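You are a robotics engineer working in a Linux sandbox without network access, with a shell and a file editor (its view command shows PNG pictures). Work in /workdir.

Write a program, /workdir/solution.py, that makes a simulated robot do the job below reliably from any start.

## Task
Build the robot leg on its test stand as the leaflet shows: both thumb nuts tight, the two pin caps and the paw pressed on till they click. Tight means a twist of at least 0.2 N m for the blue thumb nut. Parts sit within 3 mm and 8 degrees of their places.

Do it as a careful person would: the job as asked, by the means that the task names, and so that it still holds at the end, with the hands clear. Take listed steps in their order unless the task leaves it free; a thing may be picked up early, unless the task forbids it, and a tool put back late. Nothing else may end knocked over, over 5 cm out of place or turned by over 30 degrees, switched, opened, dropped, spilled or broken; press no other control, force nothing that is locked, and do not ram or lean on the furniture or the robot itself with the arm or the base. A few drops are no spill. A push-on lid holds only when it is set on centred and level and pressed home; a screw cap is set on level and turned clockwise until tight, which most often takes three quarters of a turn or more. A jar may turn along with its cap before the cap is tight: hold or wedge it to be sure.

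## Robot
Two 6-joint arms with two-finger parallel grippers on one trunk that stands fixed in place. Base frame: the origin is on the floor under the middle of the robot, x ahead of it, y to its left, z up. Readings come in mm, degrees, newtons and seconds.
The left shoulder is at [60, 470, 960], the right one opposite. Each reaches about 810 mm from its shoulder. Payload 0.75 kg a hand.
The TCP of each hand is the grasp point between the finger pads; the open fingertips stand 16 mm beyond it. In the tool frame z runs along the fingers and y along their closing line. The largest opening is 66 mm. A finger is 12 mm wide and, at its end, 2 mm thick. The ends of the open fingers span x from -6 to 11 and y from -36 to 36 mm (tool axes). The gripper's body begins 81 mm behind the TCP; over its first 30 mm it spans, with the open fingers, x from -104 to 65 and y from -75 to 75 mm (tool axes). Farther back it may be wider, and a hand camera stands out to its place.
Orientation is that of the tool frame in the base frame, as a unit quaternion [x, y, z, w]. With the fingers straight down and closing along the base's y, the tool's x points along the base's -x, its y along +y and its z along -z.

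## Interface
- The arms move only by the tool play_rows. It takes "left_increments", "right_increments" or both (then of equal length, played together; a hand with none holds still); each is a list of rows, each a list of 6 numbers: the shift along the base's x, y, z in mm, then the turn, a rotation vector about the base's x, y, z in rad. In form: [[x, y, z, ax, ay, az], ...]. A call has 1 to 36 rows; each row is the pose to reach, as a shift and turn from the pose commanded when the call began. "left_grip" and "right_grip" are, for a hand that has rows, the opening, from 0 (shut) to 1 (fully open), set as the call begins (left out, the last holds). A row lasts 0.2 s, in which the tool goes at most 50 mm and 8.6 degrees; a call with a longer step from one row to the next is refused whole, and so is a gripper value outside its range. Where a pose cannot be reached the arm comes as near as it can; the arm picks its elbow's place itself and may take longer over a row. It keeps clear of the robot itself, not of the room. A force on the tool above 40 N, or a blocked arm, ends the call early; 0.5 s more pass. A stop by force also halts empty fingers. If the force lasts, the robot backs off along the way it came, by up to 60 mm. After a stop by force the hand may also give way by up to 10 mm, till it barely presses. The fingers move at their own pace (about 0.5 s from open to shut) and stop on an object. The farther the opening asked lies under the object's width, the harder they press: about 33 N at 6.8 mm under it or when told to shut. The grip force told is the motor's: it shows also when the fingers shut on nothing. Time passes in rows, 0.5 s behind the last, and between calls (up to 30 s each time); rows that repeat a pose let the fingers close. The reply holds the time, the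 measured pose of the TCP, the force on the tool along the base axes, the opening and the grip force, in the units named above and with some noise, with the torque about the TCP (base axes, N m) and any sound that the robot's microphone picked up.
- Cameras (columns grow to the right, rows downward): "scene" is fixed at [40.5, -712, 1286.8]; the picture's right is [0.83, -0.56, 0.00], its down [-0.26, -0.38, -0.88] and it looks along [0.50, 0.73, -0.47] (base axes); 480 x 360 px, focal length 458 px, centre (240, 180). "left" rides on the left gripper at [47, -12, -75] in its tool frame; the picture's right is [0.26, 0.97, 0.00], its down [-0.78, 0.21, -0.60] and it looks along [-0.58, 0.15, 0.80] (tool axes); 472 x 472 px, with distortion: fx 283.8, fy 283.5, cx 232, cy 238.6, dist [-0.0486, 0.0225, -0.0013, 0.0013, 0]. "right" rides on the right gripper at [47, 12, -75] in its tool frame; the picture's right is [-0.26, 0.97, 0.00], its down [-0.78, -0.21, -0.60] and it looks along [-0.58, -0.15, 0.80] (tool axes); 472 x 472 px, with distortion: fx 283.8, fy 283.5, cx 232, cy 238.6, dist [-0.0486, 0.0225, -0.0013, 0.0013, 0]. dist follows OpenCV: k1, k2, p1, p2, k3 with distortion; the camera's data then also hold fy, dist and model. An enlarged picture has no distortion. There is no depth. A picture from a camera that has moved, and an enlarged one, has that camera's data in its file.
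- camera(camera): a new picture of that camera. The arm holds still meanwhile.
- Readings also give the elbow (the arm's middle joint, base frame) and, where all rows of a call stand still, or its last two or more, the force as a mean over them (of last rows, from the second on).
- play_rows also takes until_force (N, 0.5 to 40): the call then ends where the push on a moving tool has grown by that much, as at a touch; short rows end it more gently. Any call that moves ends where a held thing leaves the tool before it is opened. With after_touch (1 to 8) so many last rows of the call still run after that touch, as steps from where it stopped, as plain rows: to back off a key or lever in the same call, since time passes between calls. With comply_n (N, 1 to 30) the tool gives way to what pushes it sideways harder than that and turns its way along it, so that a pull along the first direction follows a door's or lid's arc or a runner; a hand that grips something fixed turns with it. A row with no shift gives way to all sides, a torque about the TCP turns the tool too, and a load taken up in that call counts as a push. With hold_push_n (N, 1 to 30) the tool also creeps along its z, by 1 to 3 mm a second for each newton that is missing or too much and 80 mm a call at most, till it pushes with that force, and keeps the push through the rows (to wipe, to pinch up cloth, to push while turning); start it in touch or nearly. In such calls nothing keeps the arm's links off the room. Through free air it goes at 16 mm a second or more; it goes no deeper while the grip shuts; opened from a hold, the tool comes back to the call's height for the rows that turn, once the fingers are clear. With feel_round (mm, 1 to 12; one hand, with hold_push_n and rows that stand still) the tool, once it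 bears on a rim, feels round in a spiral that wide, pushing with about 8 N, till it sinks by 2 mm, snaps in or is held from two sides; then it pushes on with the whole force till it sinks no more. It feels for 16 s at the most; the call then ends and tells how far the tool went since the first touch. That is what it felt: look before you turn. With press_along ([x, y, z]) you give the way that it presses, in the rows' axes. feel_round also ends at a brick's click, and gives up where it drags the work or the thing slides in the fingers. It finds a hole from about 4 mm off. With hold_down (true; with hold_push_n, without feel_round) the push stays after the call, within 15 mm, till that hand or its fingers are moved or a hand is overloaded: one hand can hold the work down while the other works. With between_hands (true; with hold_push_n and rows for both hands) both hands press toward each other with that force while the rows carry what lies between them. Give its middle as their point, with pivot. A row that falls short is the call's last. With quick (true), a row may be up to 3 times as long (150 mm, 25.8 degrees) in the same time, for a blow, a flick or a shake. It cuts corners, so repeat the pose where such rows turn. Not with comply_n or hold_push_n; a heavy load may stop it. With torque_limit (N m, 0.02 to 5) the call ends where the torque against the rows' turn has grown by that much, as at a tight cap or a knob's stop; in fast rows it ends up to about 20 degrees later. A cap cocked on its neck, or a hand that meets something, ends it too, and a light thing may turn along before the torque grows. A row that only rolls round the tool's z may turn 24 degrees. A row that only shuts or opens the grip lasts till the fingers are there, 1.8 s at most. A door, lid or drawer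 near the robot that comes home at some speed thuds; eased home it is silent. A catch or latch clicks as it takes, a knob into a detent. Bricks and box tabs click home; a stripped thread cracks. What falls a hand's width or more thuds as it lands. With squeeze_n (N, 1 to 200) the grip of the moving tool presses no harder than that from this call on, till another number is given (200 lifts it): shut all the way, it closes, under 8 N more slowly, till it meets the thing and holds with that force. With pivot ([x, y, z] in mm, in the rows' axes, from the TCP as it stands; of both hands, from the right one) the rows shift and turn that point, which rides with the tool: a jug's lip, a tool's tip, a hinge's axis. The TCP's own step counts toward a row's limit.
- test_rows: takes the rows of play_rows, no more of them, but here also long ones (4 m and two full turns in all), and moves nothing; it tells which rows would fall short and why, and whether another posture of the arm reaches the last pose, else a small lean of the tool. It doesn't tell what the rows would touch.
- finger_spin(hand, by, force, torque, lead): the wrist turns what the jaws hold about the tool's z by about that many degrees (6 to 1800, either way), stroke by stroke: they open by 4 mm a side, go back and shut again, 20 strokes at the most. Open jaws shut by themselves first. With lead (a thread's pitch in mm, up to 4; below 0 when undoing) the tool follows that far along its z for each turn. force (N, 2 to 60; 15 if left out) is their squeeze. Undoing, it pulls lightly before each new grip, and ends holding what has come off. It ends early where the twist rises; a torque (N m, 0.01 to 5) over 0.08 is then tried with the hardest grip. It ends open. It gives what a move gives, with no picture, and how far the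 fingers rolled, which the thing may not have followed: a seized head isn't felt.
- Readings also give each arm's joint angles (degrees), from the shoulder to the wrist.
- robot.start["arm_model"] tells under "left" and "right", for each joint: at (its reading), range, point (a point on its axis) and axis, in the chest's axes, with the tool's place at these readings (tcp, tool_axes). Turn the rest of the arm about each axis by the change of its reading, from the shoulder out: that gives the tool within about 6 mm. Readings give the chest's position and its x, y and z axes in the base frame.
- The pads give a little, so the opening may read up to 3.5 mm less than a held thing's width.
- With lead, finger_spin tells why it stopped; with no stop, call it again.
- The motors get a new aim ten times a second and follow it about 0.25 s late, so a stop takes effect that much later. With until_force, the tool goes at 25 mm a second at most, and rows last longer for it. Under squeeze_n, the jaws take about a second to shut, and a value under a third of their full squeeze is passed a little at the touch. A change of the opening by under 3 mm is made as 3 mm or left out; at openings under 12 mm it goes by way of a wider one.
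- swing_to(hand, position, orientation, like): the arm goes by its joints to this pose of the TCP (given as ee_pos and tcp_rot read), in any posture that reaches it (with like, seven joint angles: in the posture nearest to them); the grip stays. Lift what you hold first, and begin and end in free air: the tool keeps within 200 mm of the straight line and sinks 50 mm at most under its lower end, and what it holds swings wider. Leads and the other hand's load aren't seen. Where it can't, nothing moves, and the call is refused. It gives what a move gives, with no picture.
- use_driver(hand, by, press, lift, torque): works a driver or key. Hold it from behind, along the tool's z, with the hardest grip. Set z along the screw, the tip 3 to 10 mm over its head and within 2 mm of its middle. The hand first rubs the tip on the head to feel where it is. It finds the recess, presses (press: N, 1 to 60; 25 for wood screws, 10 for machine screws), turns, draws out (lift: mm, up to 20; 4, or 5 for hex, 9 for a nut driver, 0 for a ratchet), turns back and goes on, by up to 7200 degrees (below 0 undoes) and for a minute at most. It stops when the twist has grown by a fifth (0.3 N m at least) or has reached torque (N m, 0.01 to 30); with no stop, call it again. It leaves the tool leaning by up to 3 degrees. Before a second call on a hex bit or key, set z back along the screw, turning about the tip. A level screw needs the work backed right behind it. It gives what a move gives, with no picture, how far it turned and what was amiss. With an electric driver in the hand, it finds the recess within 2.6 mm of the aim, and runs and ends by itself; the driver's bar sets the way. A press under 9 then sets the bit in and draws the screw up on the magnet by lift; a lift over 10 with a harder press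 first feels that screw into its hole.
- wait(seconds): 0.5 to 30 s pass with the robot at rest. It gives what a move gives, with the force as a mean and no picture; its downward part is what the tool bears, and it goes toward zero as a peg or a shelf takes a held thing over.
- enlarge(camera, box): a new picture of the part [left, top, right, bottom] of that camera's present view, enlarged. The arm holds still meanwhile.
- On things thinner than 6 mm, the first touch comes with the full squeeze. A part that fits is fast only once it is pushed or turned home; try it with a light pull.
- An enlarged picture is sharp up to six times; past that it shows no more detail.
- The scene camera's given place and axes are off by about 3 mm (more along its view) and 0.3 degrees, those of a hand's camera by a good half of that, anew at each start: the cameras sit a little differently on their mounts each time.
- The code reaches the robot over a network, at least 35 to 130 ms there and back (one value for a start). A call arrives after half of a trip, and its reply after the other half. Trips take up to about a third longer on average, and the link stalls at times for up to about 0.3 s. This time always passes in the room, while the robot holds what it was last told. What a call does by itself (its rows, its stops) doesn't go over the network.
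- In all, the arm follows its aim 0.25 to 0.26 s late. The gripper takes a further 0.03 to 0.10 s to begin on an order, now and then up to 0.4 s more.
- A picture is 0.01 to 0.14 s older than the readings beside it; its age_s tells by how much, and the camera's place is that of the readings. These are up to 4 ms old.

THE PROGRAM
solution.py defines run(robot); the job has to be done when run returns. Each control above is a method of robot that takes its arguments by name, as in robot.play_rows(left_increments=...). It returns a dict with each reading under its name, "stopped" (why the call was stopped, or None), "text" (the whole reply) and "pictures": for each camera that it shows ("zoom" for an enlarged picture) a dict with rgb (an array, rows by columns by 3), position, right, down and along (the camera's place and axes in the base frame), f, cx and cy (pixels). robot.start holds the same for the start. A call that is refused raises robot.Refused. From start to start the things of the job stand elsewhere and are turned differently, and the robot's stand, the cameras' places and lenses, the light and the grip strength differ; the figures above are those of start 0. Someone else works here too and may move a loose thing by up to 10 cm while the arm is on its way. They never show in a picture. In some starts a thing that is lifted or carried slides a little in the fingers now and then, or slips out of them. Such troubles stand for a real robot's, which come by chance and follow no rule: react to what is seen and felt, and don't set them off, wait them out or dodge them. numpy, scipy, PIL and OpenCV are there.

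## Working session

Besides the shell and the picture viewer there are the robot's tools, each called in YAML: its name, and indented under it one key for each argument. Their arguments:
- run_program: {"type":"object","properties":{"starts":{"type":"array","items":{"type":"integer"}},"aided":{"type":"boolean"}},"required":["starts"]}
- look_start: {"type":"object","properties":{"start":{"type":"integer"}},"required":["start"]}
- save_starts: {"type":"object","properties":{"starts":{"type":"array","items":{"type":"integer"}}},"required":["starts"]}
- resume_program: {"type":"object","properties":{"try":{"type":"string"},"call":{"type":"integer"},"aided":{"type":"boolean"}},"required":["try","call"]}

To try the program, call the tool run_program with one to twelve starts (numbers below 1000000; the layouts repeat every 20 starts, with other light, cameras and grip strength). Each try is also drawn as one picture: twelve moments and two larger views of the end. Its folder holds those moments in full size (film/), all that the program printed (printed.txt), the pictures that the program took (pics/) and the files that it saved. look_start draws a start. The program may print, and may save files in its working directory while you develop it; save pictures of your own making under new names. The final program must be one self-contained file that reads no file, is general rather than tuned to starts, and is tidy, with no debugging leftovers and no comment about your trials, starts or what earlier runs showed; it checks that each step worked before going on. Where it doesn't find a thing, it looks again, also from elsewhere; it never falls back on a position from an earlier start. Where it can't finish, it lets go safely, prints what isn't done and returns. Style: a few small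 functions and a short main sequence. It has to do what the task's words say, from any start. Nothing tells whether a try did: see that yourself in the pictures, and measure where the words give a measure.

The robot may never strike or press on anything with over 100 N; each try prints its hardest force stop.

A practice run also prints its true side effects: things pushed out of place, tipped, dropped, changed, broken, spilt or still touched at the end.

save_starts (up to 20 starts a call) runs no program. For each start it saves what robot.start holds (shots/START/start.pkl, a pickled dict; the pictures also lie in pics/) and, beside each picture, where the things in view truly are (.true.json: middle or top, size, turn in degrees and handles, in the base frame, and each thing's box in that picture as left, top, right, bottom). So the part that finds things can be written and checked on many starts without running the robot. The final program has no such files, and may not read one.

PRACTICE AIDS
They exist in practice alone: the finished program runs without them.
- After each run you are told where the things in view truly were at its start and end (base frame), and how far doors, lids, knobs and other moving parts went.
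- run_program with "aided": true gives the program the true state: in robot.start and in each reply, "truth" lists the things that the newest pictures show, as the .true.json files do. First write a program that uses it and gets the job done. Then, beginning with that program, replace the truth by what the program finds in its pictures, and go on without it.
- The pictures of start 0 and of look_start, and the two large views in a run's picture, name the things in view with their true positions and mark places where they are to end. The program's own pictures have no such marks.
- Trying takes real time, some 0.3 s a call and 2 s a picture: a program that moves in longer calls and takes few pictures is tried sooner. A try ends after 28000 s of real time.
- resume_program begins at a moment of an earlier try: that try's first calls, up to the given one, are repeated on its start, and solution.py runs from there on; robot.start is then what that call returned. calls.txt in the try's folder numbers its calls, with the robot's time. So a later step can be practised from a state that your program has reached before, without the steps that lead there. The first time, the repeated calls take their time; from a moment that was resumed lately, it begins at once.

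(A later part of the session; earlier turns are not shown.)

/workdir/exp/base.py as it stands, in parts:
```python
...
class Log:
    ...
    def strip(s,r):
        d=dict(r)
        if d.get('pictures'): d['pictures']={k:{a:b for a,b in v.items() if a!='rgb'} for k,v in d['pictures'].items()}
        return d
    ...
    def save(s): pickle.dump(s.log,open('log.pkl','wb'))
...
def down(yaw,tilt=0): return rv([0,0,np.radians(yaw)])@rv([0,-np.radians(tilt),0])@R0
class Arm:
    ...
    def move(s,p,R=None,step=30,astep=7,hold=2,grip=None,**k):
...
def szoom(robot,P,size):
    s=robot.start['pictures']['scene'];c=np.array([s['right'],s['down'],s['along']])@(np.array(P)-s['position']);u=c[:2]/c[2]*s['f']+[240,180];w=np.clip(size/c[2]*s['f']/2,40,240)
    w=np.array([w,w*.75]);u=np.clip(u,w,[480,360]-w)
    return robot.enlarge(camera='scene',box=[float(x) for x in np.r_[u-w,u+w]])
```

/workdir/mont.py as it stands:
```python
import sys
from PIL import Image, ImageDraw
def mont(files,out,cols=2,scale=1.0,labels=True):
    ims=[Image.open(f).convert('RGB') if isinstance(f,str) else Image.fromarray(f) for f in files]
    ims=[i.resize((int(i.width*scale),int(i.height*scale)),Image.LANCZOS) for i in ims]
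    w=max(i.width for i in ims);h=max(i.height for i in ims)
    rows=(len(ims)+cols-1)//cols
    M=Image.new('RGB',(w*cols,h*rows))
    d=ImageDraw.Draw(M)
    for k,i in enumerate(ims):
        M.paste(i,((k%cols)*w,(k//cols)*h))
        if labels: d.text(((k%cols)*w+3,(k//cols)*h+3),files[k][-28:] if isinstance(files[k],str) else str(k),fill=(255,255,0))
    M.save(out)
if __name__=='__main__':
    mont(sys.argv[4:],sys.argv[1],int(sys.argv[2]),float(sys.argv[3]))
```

run_program:
  starts: [18]
  aided: true

```text
start 18: the program ran to its end; ended at 170 s after 137 calls; force stops 0; side effects: none; picture: runs/006_start18/film.png
truly, at the start (base frame, mm): leg test stand middle [519.0, 81.0, 782.0], turned -16.0 degrees; dark thigh frame middle [402.0, 378.0, 776.0], turned -98.0 degrees; purple knee servo middle [372.0, -147.0, 773.0], turned 41.0 degrees; orange crank middle [432.0, -236.0, 761.0], turned 1.0 degrees; small knee bearing middle [479.0, -170.0, 754.0], turned 17.0 degrees; small knee bearing middle [564.0, -130.0, 754.0], turned 87.0 degrees; pale shin middle [589.0, 349.0, 765.0], turned -58.0 degrees; orange link rod middle [459.0, 369.0, 762.0], turned -98.0 degrees; aluminium spacer middle [511.0, -117.0, 761.0], turned -108.0 degrees; aluminium spacer middle [348.0, -52.0, 750.0], turned -59.0 degrees; white thigh cover middle [515.0, 362.0, 762.0], turned -98.0 degrees; white pin cap middle [374.0, -197.0, 756.0], turned -167.0 degrees; white pin cap middle [467.0, -343.0, 756.0], turned 173.0 degrees; blue thumb nut middle [611.0, -169.0, 758.0], turned 161.0 degrees; blue thumb nut middle [639.0, -255.0, 758.0], turned -130.0 degrees; black rubber paw middle [392.0, -318.0, 760.0], turned -29.0 degrees
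truly, at the end (base frame, mm): leg test stand middle [519.0, 81.0, 782.0], turned -16.0 degrees; dark thigh frame middle [402.0, 378.0, 776.0], turned -98.0 degrees; purple knee servo middle [356.0, -183.0, 769.0], turned -16.0 degrees; orange crank middle [432.0, -236.0, 761.0], turned 1.0 degrees; small knee bearing middle [479.0, -170.0, 754.0], turned 17.0 degrees; small knee bearing middle [564.0, -130.0, 754.0], turned 87.0 degrees; pale shin middle [589.0, 349.0, 765.0], turned -58.0 degrees; orange link rod middle [459.0, 369.0, 762.0], turned -98.0 degrees; aluminium spacer middle [511.0, -117.0, 761.0], turned -108.0 degrees; aluminium spacer middle [348.0, -52.0, 750.0], turned -59.0 degrees; white thigh cover middle [515.0, 362.0, 762.0], turned -98.0 degrees; white pin cap middle [351.0, -205.0, 748.0], turned -101.0 degrees; white pin cap middle [467.0, -343.0, 756.0], turned 173.0 degrees; blue thumb nut middle [639.0, -255.0, 758.0], turned -130.0 degrees; black rubber paw middle [392.0, -318.0, 760.0], turned -29.0 degrees; leg fittings board middle [516.0, -228.0, 753.0], turned -84.0 degrees
```

```bash
cd /workdir; d=$(ls -d runs/* | tail -1); ls $d/pics/*.png | xargs -n1 basename | tr '\n' ' '
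```

```text
000_left.png 000_right.png 000_scene.png 004_zoom.png 005_zoom.png 006_zoom.png 007_zoom.png 008_zoom.png 009_zoom.png 010_zoom.png 011_zoom.png 012_zoom.png 013_zoom.png 014_zoom.png 015_zoom.png 016_zoom.png 017_zoom.png 018_zoom.png 019_zoom.png 020_zoom.png 021_zoom.png 022_zoom.png 023_zoom.png 024_zoom.png 025_zoom.png 026_zoom.png 027_zoom.png 028_zoom.png 029_zoom.png 032_left.png 033_zoom.png 035_left.png 036_zoom.png 039_left.png 040_zoom.png 042_left.png 043_zoom.png 046_left.png 047_zoom.png 049_left.png 050_zoom.png 053_left.png 054_zoom.png 056_left.png 057_zoom.png 060_left.png 061_zoom.png 063_left.png 064_zoom.png 067_left.png 068_zoom.png 070_left.png 071_zoom.png 074_left.png 075_zoom.png 077_left.png 078_zoom.png 081_left.png 082_zoom.png 084_left.png 085_zoom.png 088_left.png 089_zoom.png 091_left.png 092_zoom.png 095_left.png 096_zoom.png 098_left.png 099_zoom.png 103_right.png 104_zoom.png 107_right.png 108_zoom.png 110_right.png 111_zoom.png 114_right.png 115_zoom.png 118_right.png 119_zoom.png 121_right.png 122_zoom.png 125_right.png 126_zoom.png 128_right.png 129_zoom.png 132_right.png 133_zoom.png 135_right.png 136_zoom.png 139_right.png 140_zoom.png 142_right.png 143_zoom.png 146_right.png 147_zoom.png 149_right.png 150_zoom.png 153_right.png 154_zoom.png 156_right.png 157_zoom.png 
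```

```bash
cd /workdir; d=runs/006_start18/pics; python3 mont.py v/a.png 5 0.85 $d/0{33,36,40,43,47,50,54,57,61,64,68,71,75,78,82,85,89,92,96,99}_zoom.png; python3 mont.py v/b.png 4 1.0 $d/1{04,08,11,15,19,22,26,29,33,36,40,43,47,50,54,57}_zoom.png
```

```text
(no output)
```

View /workdir/v/a.png

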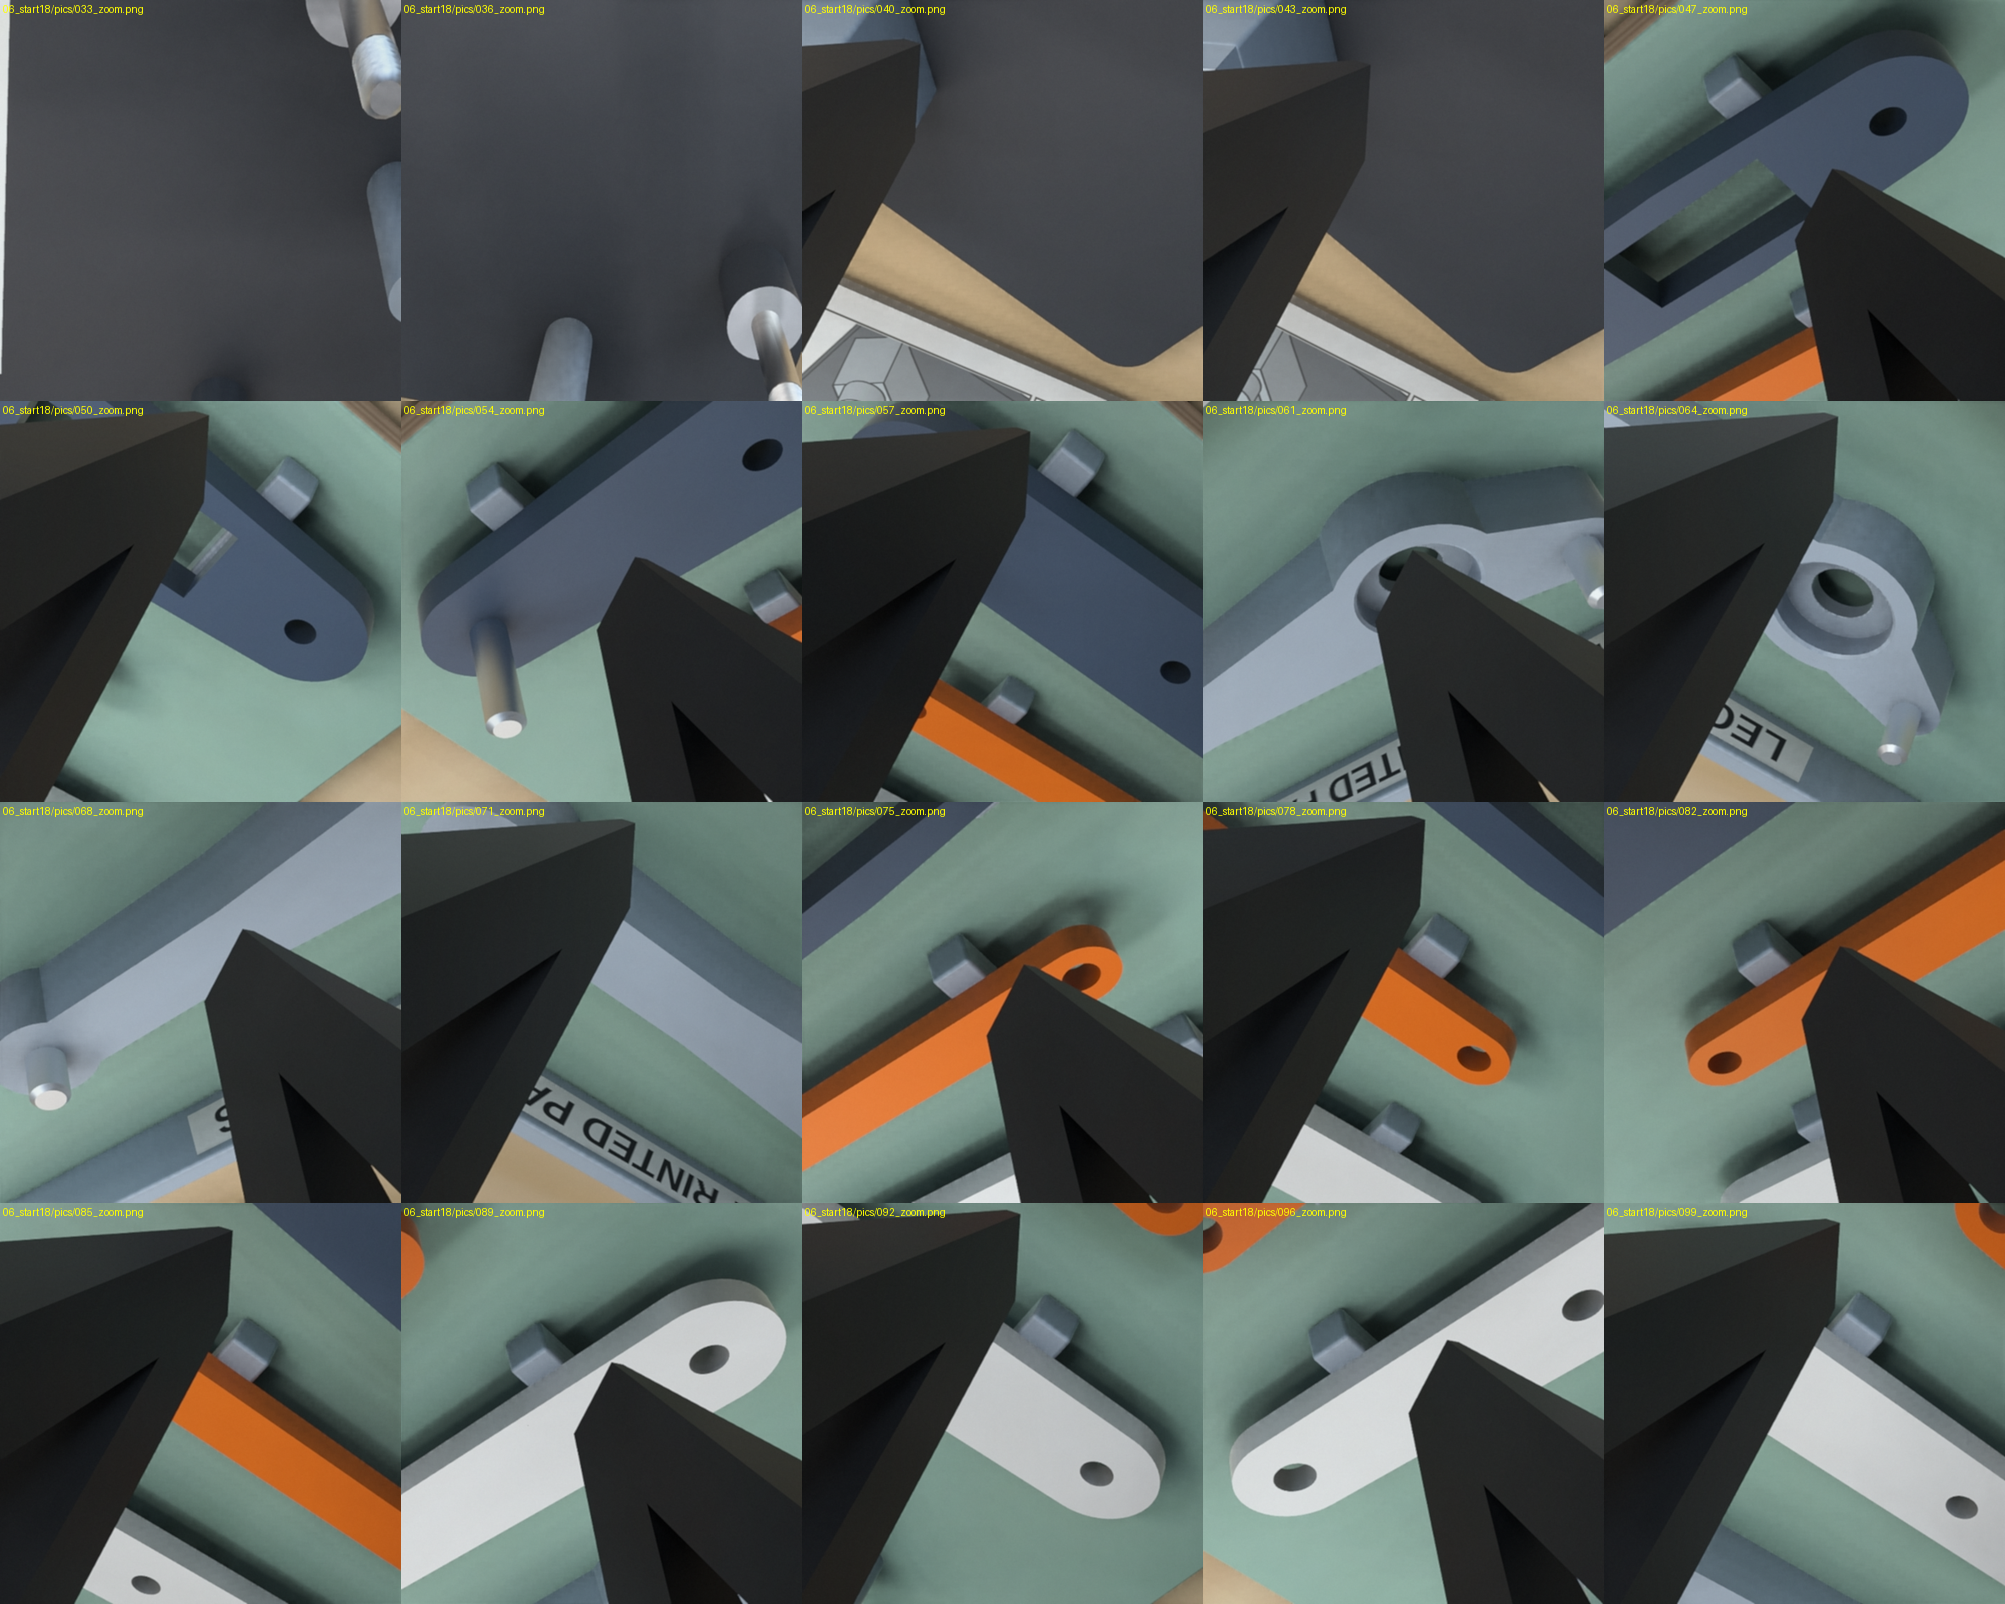

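View /workdir/v/b.png

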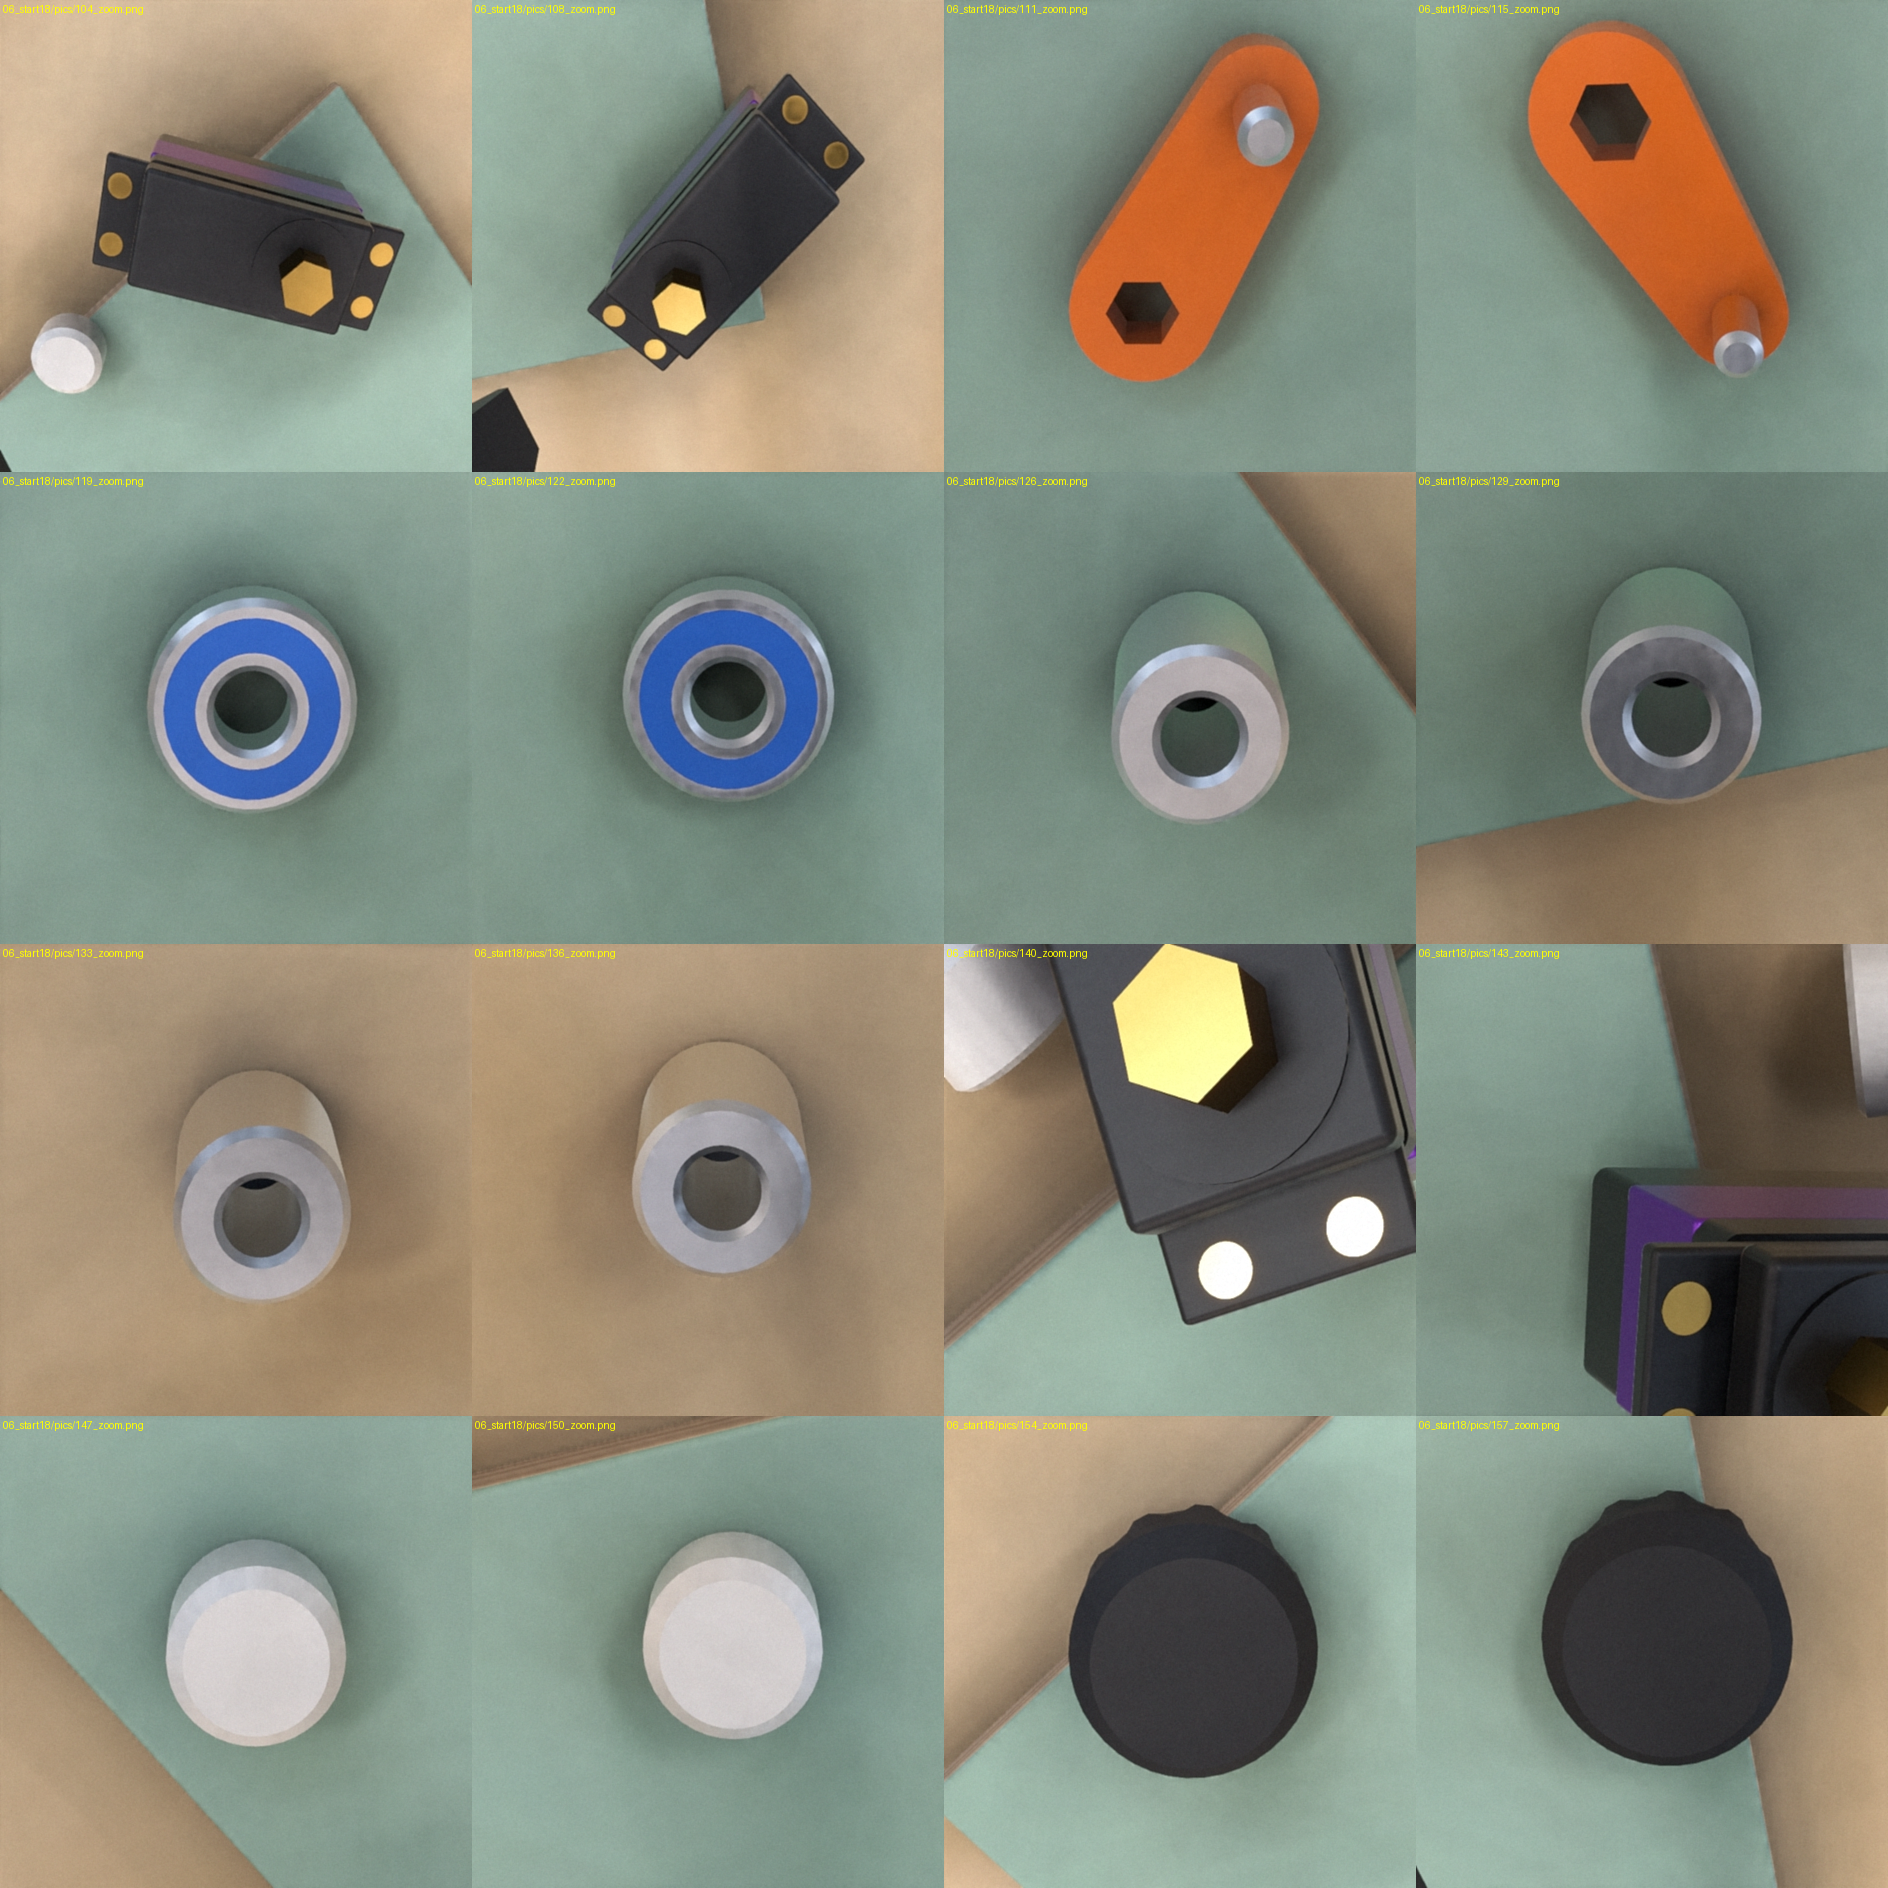

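```bash
cd /workdir; d=runs/006_start18/pics; python3 mont.py v/a.png 4 1.0 $d/0{04,05,06,10,11,12,20,25,27,29}_zoom.png $d/0{07,15}_zoom.png;python3 mont.py v/b.png 4 1.0 $d/{032_left,039_left,060_left,067_left}.png
```

```text
(no output)
```

View /workdir/v/a.png

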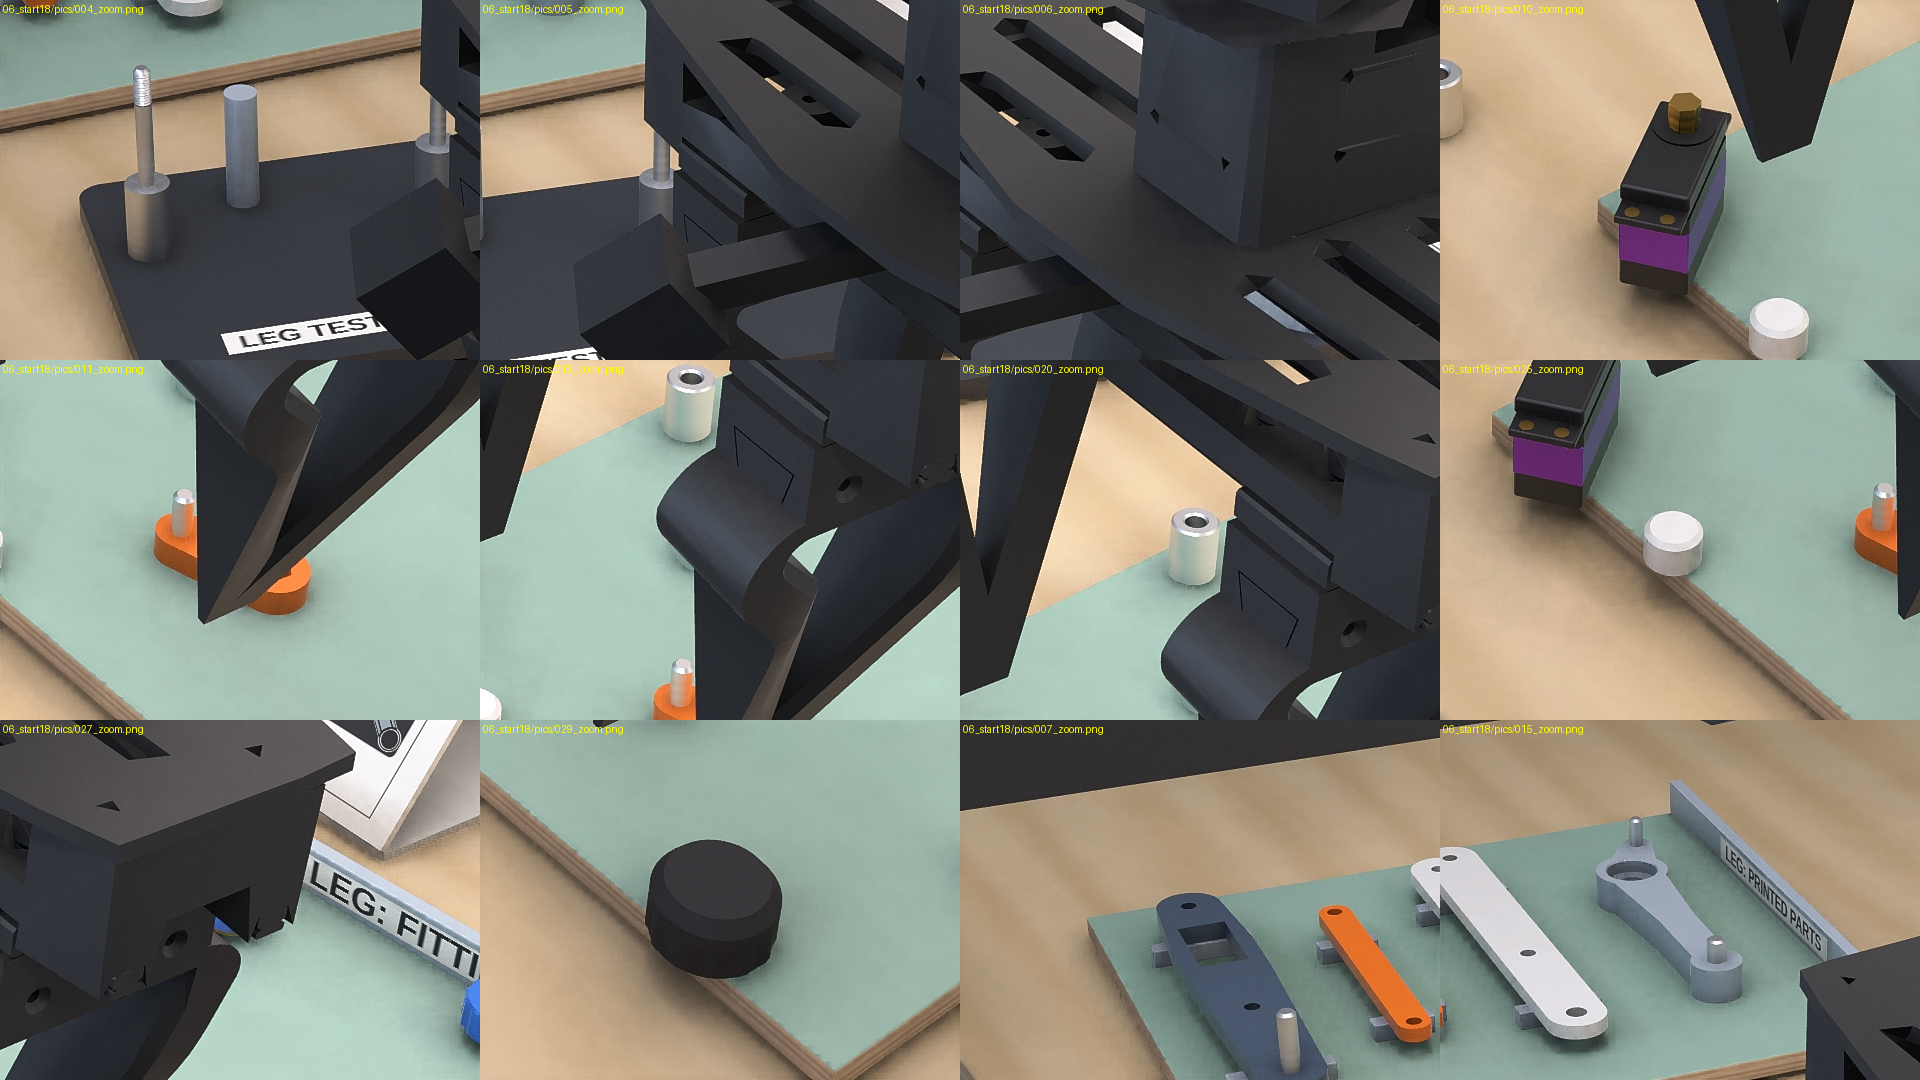

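```bash
cd /workdir; cat > exp/e4.py <<'EOF'
def run(robot):
    robot=Log(robot)
    try:
        L=Arm(robot,'left');R=Arm(robot,'right');T=robot.start['truth']
        R.move([480,-330,1250],down(0,50));L.move([480,450,1250],down(0,50))
        r=robot.camera(camera='scene');T=r['truth']
        for t in T:
            if t['size'][0]<60: szoom(robot,t['centre'],60);robot.log[-1][2]['tag']=t
            else:
                a=np.radians(t['yaw'] if 'shin' not in t['name'] else t['yaw']-40);d=np.array([np.cos(a),np.sin(a),0])
                if 'stand' in t['name']: szoom(robot,t['centre'],330);robot.log[-1][2]['tag']=t
                for k in ((-1,0,1) if 'stand' in t['name'] else (-.7,.7)): szoom(robot,np.array(t['centre'])+d*k*t['size'][0]/3,130);robot.log[-1][2]['tag']=t
        for g in (1,.5,.25,0):
            r=robot.play_rows(left_increments=[[0]*6]*5,right_increments=[[0]*6]*5,left_grip=g,right_grip=g)
            for h in('left','right'): robot.camera(camera=h)
    finally: robot.save()
EOF
cat exp/base.py exp/e4.py > solution.py
```

```text
(no output)
```

run_program:
  starts: [2,13,11]
  aided: true

```text
start 2: the program ran to its end; ended at 17 s after 38 calls; force stops 0; side effects: none; picture: runs/007_start2/film.png
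truly, at the start (base frame, mm): leg test stand middle [469.0, 106.0, 782.0], turned -42.0 degrees; dark thigh frame middle [406.0, 434.0, 776.0], turned -97.0 degrees; purple knee servo middle [375.0, -156.0, 773.0], turned 159.0 degrees; orange crank middle [478.0, -230.0, 761.0], turned -8.0 degrees; small knee bearing middle [557.0, -130.0, 754.0], turned 56.0 degrees; small knee bearing middle [470.0, -72.0, 754.0], turned -118.0 degrees; pale shin middle [594.0, 409.0, 765.0], turned -57.0 degrees; orange link rod middle [464.0, 427.0, 762.0], turned -97.0 degrees; aluminium spacer middle [351.0, -201.0, 750.0], turned -53.0 degrees; aluminium spacer middle [376.0, -238.0, 761.0], turned 100.0 degrees; white thigh cover middle [519.0, 421.0, 762.0], turned -97.0 degrees; white pin cap middle [504.0, -163.0, 756.0], turned 49.0 degrees; white pin cap middle [341.0, -293.0, 745.0], turned -89.0 degrees; blue thumb nut middle [660.0, -115.0, 747.0], turned -135.0 degrees; blue thumb nut middle [571.0, -258.0, 758.0], turned -85.0 degrees; black rubber paw middle [422.0, -327.0, 756.0], turned -143.0 degrees
truly, at the end (base frame, mm): leg test stand middle [469.0, 106.0, 782.0], turned -42.0 degrees; dark thigh frame middle [406.0, 434.0, 776.0], turned -97.0 degrees; purple knee servo middle [375.0, -156.0, 773.0], turned 159.0 degrees; orange crank middle [478.0, -230.0, 761.0], turned -8.0 degrees; small knee bearing middle [557.0, -130.0, 754.0], turned 56.0 degrees; small knee bearing middle [470.0, -72.0, 754.0], turned -118.0 degrees; pale shin middle [594.0, 409.0, 765.0], turned -57.0 degrees; orange link rod middle [464.0, 427.0, 762.0], turned -97.0 degrees; aluminium spacer middle [351.0, -201.0, 750.0], turned -53.0 degrees; aluminium spacer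 middle [376.0, -238.0, 761.0], turned 100.0 degrees; white thigh cover middle [519.0, 421.0, 762.0], turned -97.0 degrees; white pin cap middle [504.0, -163.0, 756.0], turned 49.0 degrees; white pin cap middle [341.0, -293.0, 745.0], turned -89.0 degrees; blue thumb nut middle [571.0, -258.0, 758.0], turned -85.0 degrees; black rubber paw middle [422.0, -327.0, 756.0], turned -143.0 degrees

start 13: the program ran to its end; ended at 18 s after 38 calls; force stops 0; side effects: none; picture: runs/007_start13/film.png
truly, at the start (base frame, mm): leg test stand middle [545.0, 35.0, 782.0], turned -168.0 degrees; dark thigh frame middle [448.0, 350.0, 776.0], turned -95.0 degrees; purple knee servo middle [511.0, -253.0, 773.0], turned 34.0 degrees; orange crank middle [395.0, -278.0, 756.0], turned -116.0 degrees; small knee bearing middle [590.0, -212.0, 754.0], turned 174.0 degrees; small knee bearing middle [471.0, -121.0, 754.0], turned -96.0 degrees; pale shin middle [636.0, 330.0, 765.0], turned -55.0 degrees; orange link rod middle [505.0, 344.0, 762.0], turned -95.0 degrees; aluminium spacer middle [574.0, -129.0, 761.0], turned 84.0 degrees; aluminium spacer middle [572.0, -257.0, 761.0], turned 151.0 degrees; white thigh cover middle [561.0, 340.0, 762.0], turned -95.0 degrees; white pin cap middle [386.0, -154.0, 745.0], turned 158.0 degrees; white pin cap middle [622.0, -384.0, 745.0], turned 96.0 degrees; blue thumb nut middle [653.0, -201.0, 758.0], turned 78.0 degrees; blue thumb nut middle [640.0, -245.0, 758.0], turned -90.0 degrees; black rubber paw middle [517.0, -366.0, 760.0], turned -101.0 degrees
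truly, at the end (base frame, mm): leg test stand middle [545.0, 35.0, 782.0], turned -168.0 degrees; dark thigh frame middle [448.0, 350.0, 776.0], turned -95.0 degrees; purple knee servo middle [511.0, -253.0, 773.0], turned 34.0 degrees; orange crank middle [395.0, -278.0, 756.0], turned -116.0 degrees; small knee bearing middle [590.0, -212.0, 754.0], turned 174.0 degrees; small knee bearing middle [471.0, -121.0, 754.0], turned -96.0 degrees; pale shin middle [636.0, 330.0, 765.0], turned -55.0 degrees; orange link rod middle [505.0, 344.0, 762.0], turned -95.0 degrees; aluminium spacer middle [574.0, -129.0, 761.0], turned 84.0 degrees; aluminium spacer middle [572.0, -257.0, 761.0], turned 151.0 degrees; white thigh cover middle [561.0, 340.0, 762.0], turned -95.0 degrees; white pin cap middle [386.0, -154.0, 745.0], turned 158.0 degrees; white pin cap middle [622.0, -384.0, 745.0], turned 96.0 degrees; blue thumb nut middle [653.0, -201.0, 758.0], turned 78.0 degrees; blue thumb nut middle [640.0, -245.0, 758.0], turned -90.0 degrees; black rubber paw middle [517.0, -366.0, 760.0], turned -101.0 degrees

start 11: the program ran to its end; ended at 17 s after 38 calls; force stops 0; side effects: none; picture: runs/007_start11/film.png
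truly, at the start (base frame, mm): leg test stand middle [487.0, 150.0, 782.0], turned -82.0 degrees; dark thigh frame middle [353.0, 446.0, 776.0], turned -90.0 degrees; purple knee servo middle [453.0, -172.0, 773.0], turned -12.0 degrees; orange crank middle [489.0, -87.0, 761.0], turned 67.0 degrees; small knee bearing middle [328.0, 22.0, 743.0], turned -86.0 degrees; small knee bearing middle [378.0, -213.0, 754.0], turned 119.0 degrees; pale shin middle [543.0, 443.0, 765.0], turned -50.0 degrees; orange link rod middle [411.0, 445.0, 762.0], turned -90.0 degrees; aluminium spacer middle [371.0, -84.0, 761.0], turned -66.0 degrees; aluminium spacer middle [483.0, -214.0, 761.0], turned 140.0 degrees; white thigh cover middle [467.0, 446.0, 762.0], turned -90.0 degrees; white pin cap middle [323.0, -99.0, 756.0], turned 33.0 degrees; white pin cap middle [305.0, -253.0, 745.0], turned 89.0 degrees; blue thumb nut middle [576.0, -44.0, 758.0], turned -15.0 degrees; blue thumb nut middle [569.0, -243.0, 758.0], turned 138.0 degrees; black rubber paw middle [480.0, -312.0, 749.0], turned 94.0 degrees
truly, at the end (base frame, mm): leg test stand middle [487.0, 150.0, 782.0], turned -82.0 degrees; dark thigh frame middle [353.0, 446.0, 776.0], turned -90.0 degrees; purple knee servo middle [453.0, -172.0, 773.0], turned -12.0 degrees; orange crank middle [489.0, -87.0, 761.0], turned 67.0 degrees; small knee bearing middle [328.0, 22.0, 743.0], turned -86.0 degrees; small knee bearing middle [378.0, -213.0, 754.0], turned 119.0 degrees; pale shin middle [543.0, 443.0, 765.0], turned -50.0 degrees; orange link rod middle [411.0, 445.0, 762.0], turned -90.0 degrees; aluminium spacer middle [371.0, -84.0, 761.0], turned -66.0 degrees; aluminium spacer middle [483.0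, -214.0, 761.0], turned 140.0 degrees; white thigh cover middle [467.0, 446.0, 762.0], turned -90.0 degrees; white pin cap middle [323.0, -99.0, 756.0], turned 33.0 degrees; blue thumb nut middle [576.0, -44.0, 758.0], turned -15.0 degrees; blue thumb nut middle [569.0, -243.0, 758.0], turned 138.0 degrees; black rubber paw middle [480.0, -312.0, 749.0], turned 94.0 degrees
```

```bash
cd /workdir; ls runs; cat > ls.py <<'EOF'
import sys,pickle,glob,json
def pics(d):
    log=pickle.load(open(d+'/log.pkl','rb'));fs=sorted(f for f in glob.glob(d+'/pics/*.png') if '/000_' not in f)
    es=[e for e in log[1:] if e[2].get('pictures')]
    assert len(fs)==len(es),(len(fs),len(es))
    return list(zip(fs,es))
if __name__=='__main__':
  for d in sys.argv[1:]:
    print(d,' '.join(f[-12:-9].strip('/')+':'+(e[2]['tag']['name'].split()[-1] if 'tag' in e[2] else e[1]['camera']) for f,e in pics(d)))
EOF
python3 ls.py runs/00[7-9]*
```

```text
002_start0
003_start0
004_start0
005_start0
006_start18
007_start11
007_start13
007_start2
runs/007_start11 04_:scene 005:stand 006:stand 007:stand 008:stand 009:frame 010:frame 011:servo 012:crank 013:bearing 014:bearing 015:shin 016:shin 017:rod 018:rod 019:spacer 020:spacer 021:cover 022:cover 023:cap 024:cap 025:nut 026:nut 027:paw 029:left 30_:right 033:left 34_:right 036:left 37_:right 039:left 40_:right
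runs/007_start13 04_:scene 005:stand 006:stand 007:stand 008:stand 009:frame 010:frame 011:servo 012:crank 013:bearing 014:bearing 015:shin 016:shin 017:rod 018:rod 019:spacer 020:spacer 021:cover 022:cover 023:cap 024:cap 025:nut 026:nut 027:paw 029:left 30_:right 033:left 34_:right 036:left 37_:right 039:left 40_:right
runs/007_start2 04_:scene 005:stand 006:stand 007:stand 008:stand 009:frame 010:frame 011:servo 012:crank 013:bearing 014:bearing 015:shin 016:shin 017:rod 018:rod 019:spacer 020:spacer 021:cover 022:cover 023:cap 024:cap 025:nut 026:nut 027:paw 029:left 30_:right 033:left 34_:right 036:left 37_:right 039:left 40_:right
```

```bash
cd /workdir; a=runs/007_start11/pics; b=runs/007_start13/pics; c=runs/007_start2/pics; python3 mont.py v/a.png 4 1.0 $a/0{05,09,15,16,27}_zoom.png $b/0{05,08,11,12,23,25}_zoom.png $c/005_zoom.png;  python3 mont.py v/b.png 4 1.0 $a/0{29,33,36,39}_left.png $b/029_left.png $b/039_left.png $a/030_right.png $a/040_right.png
```

```text
(no output)
```

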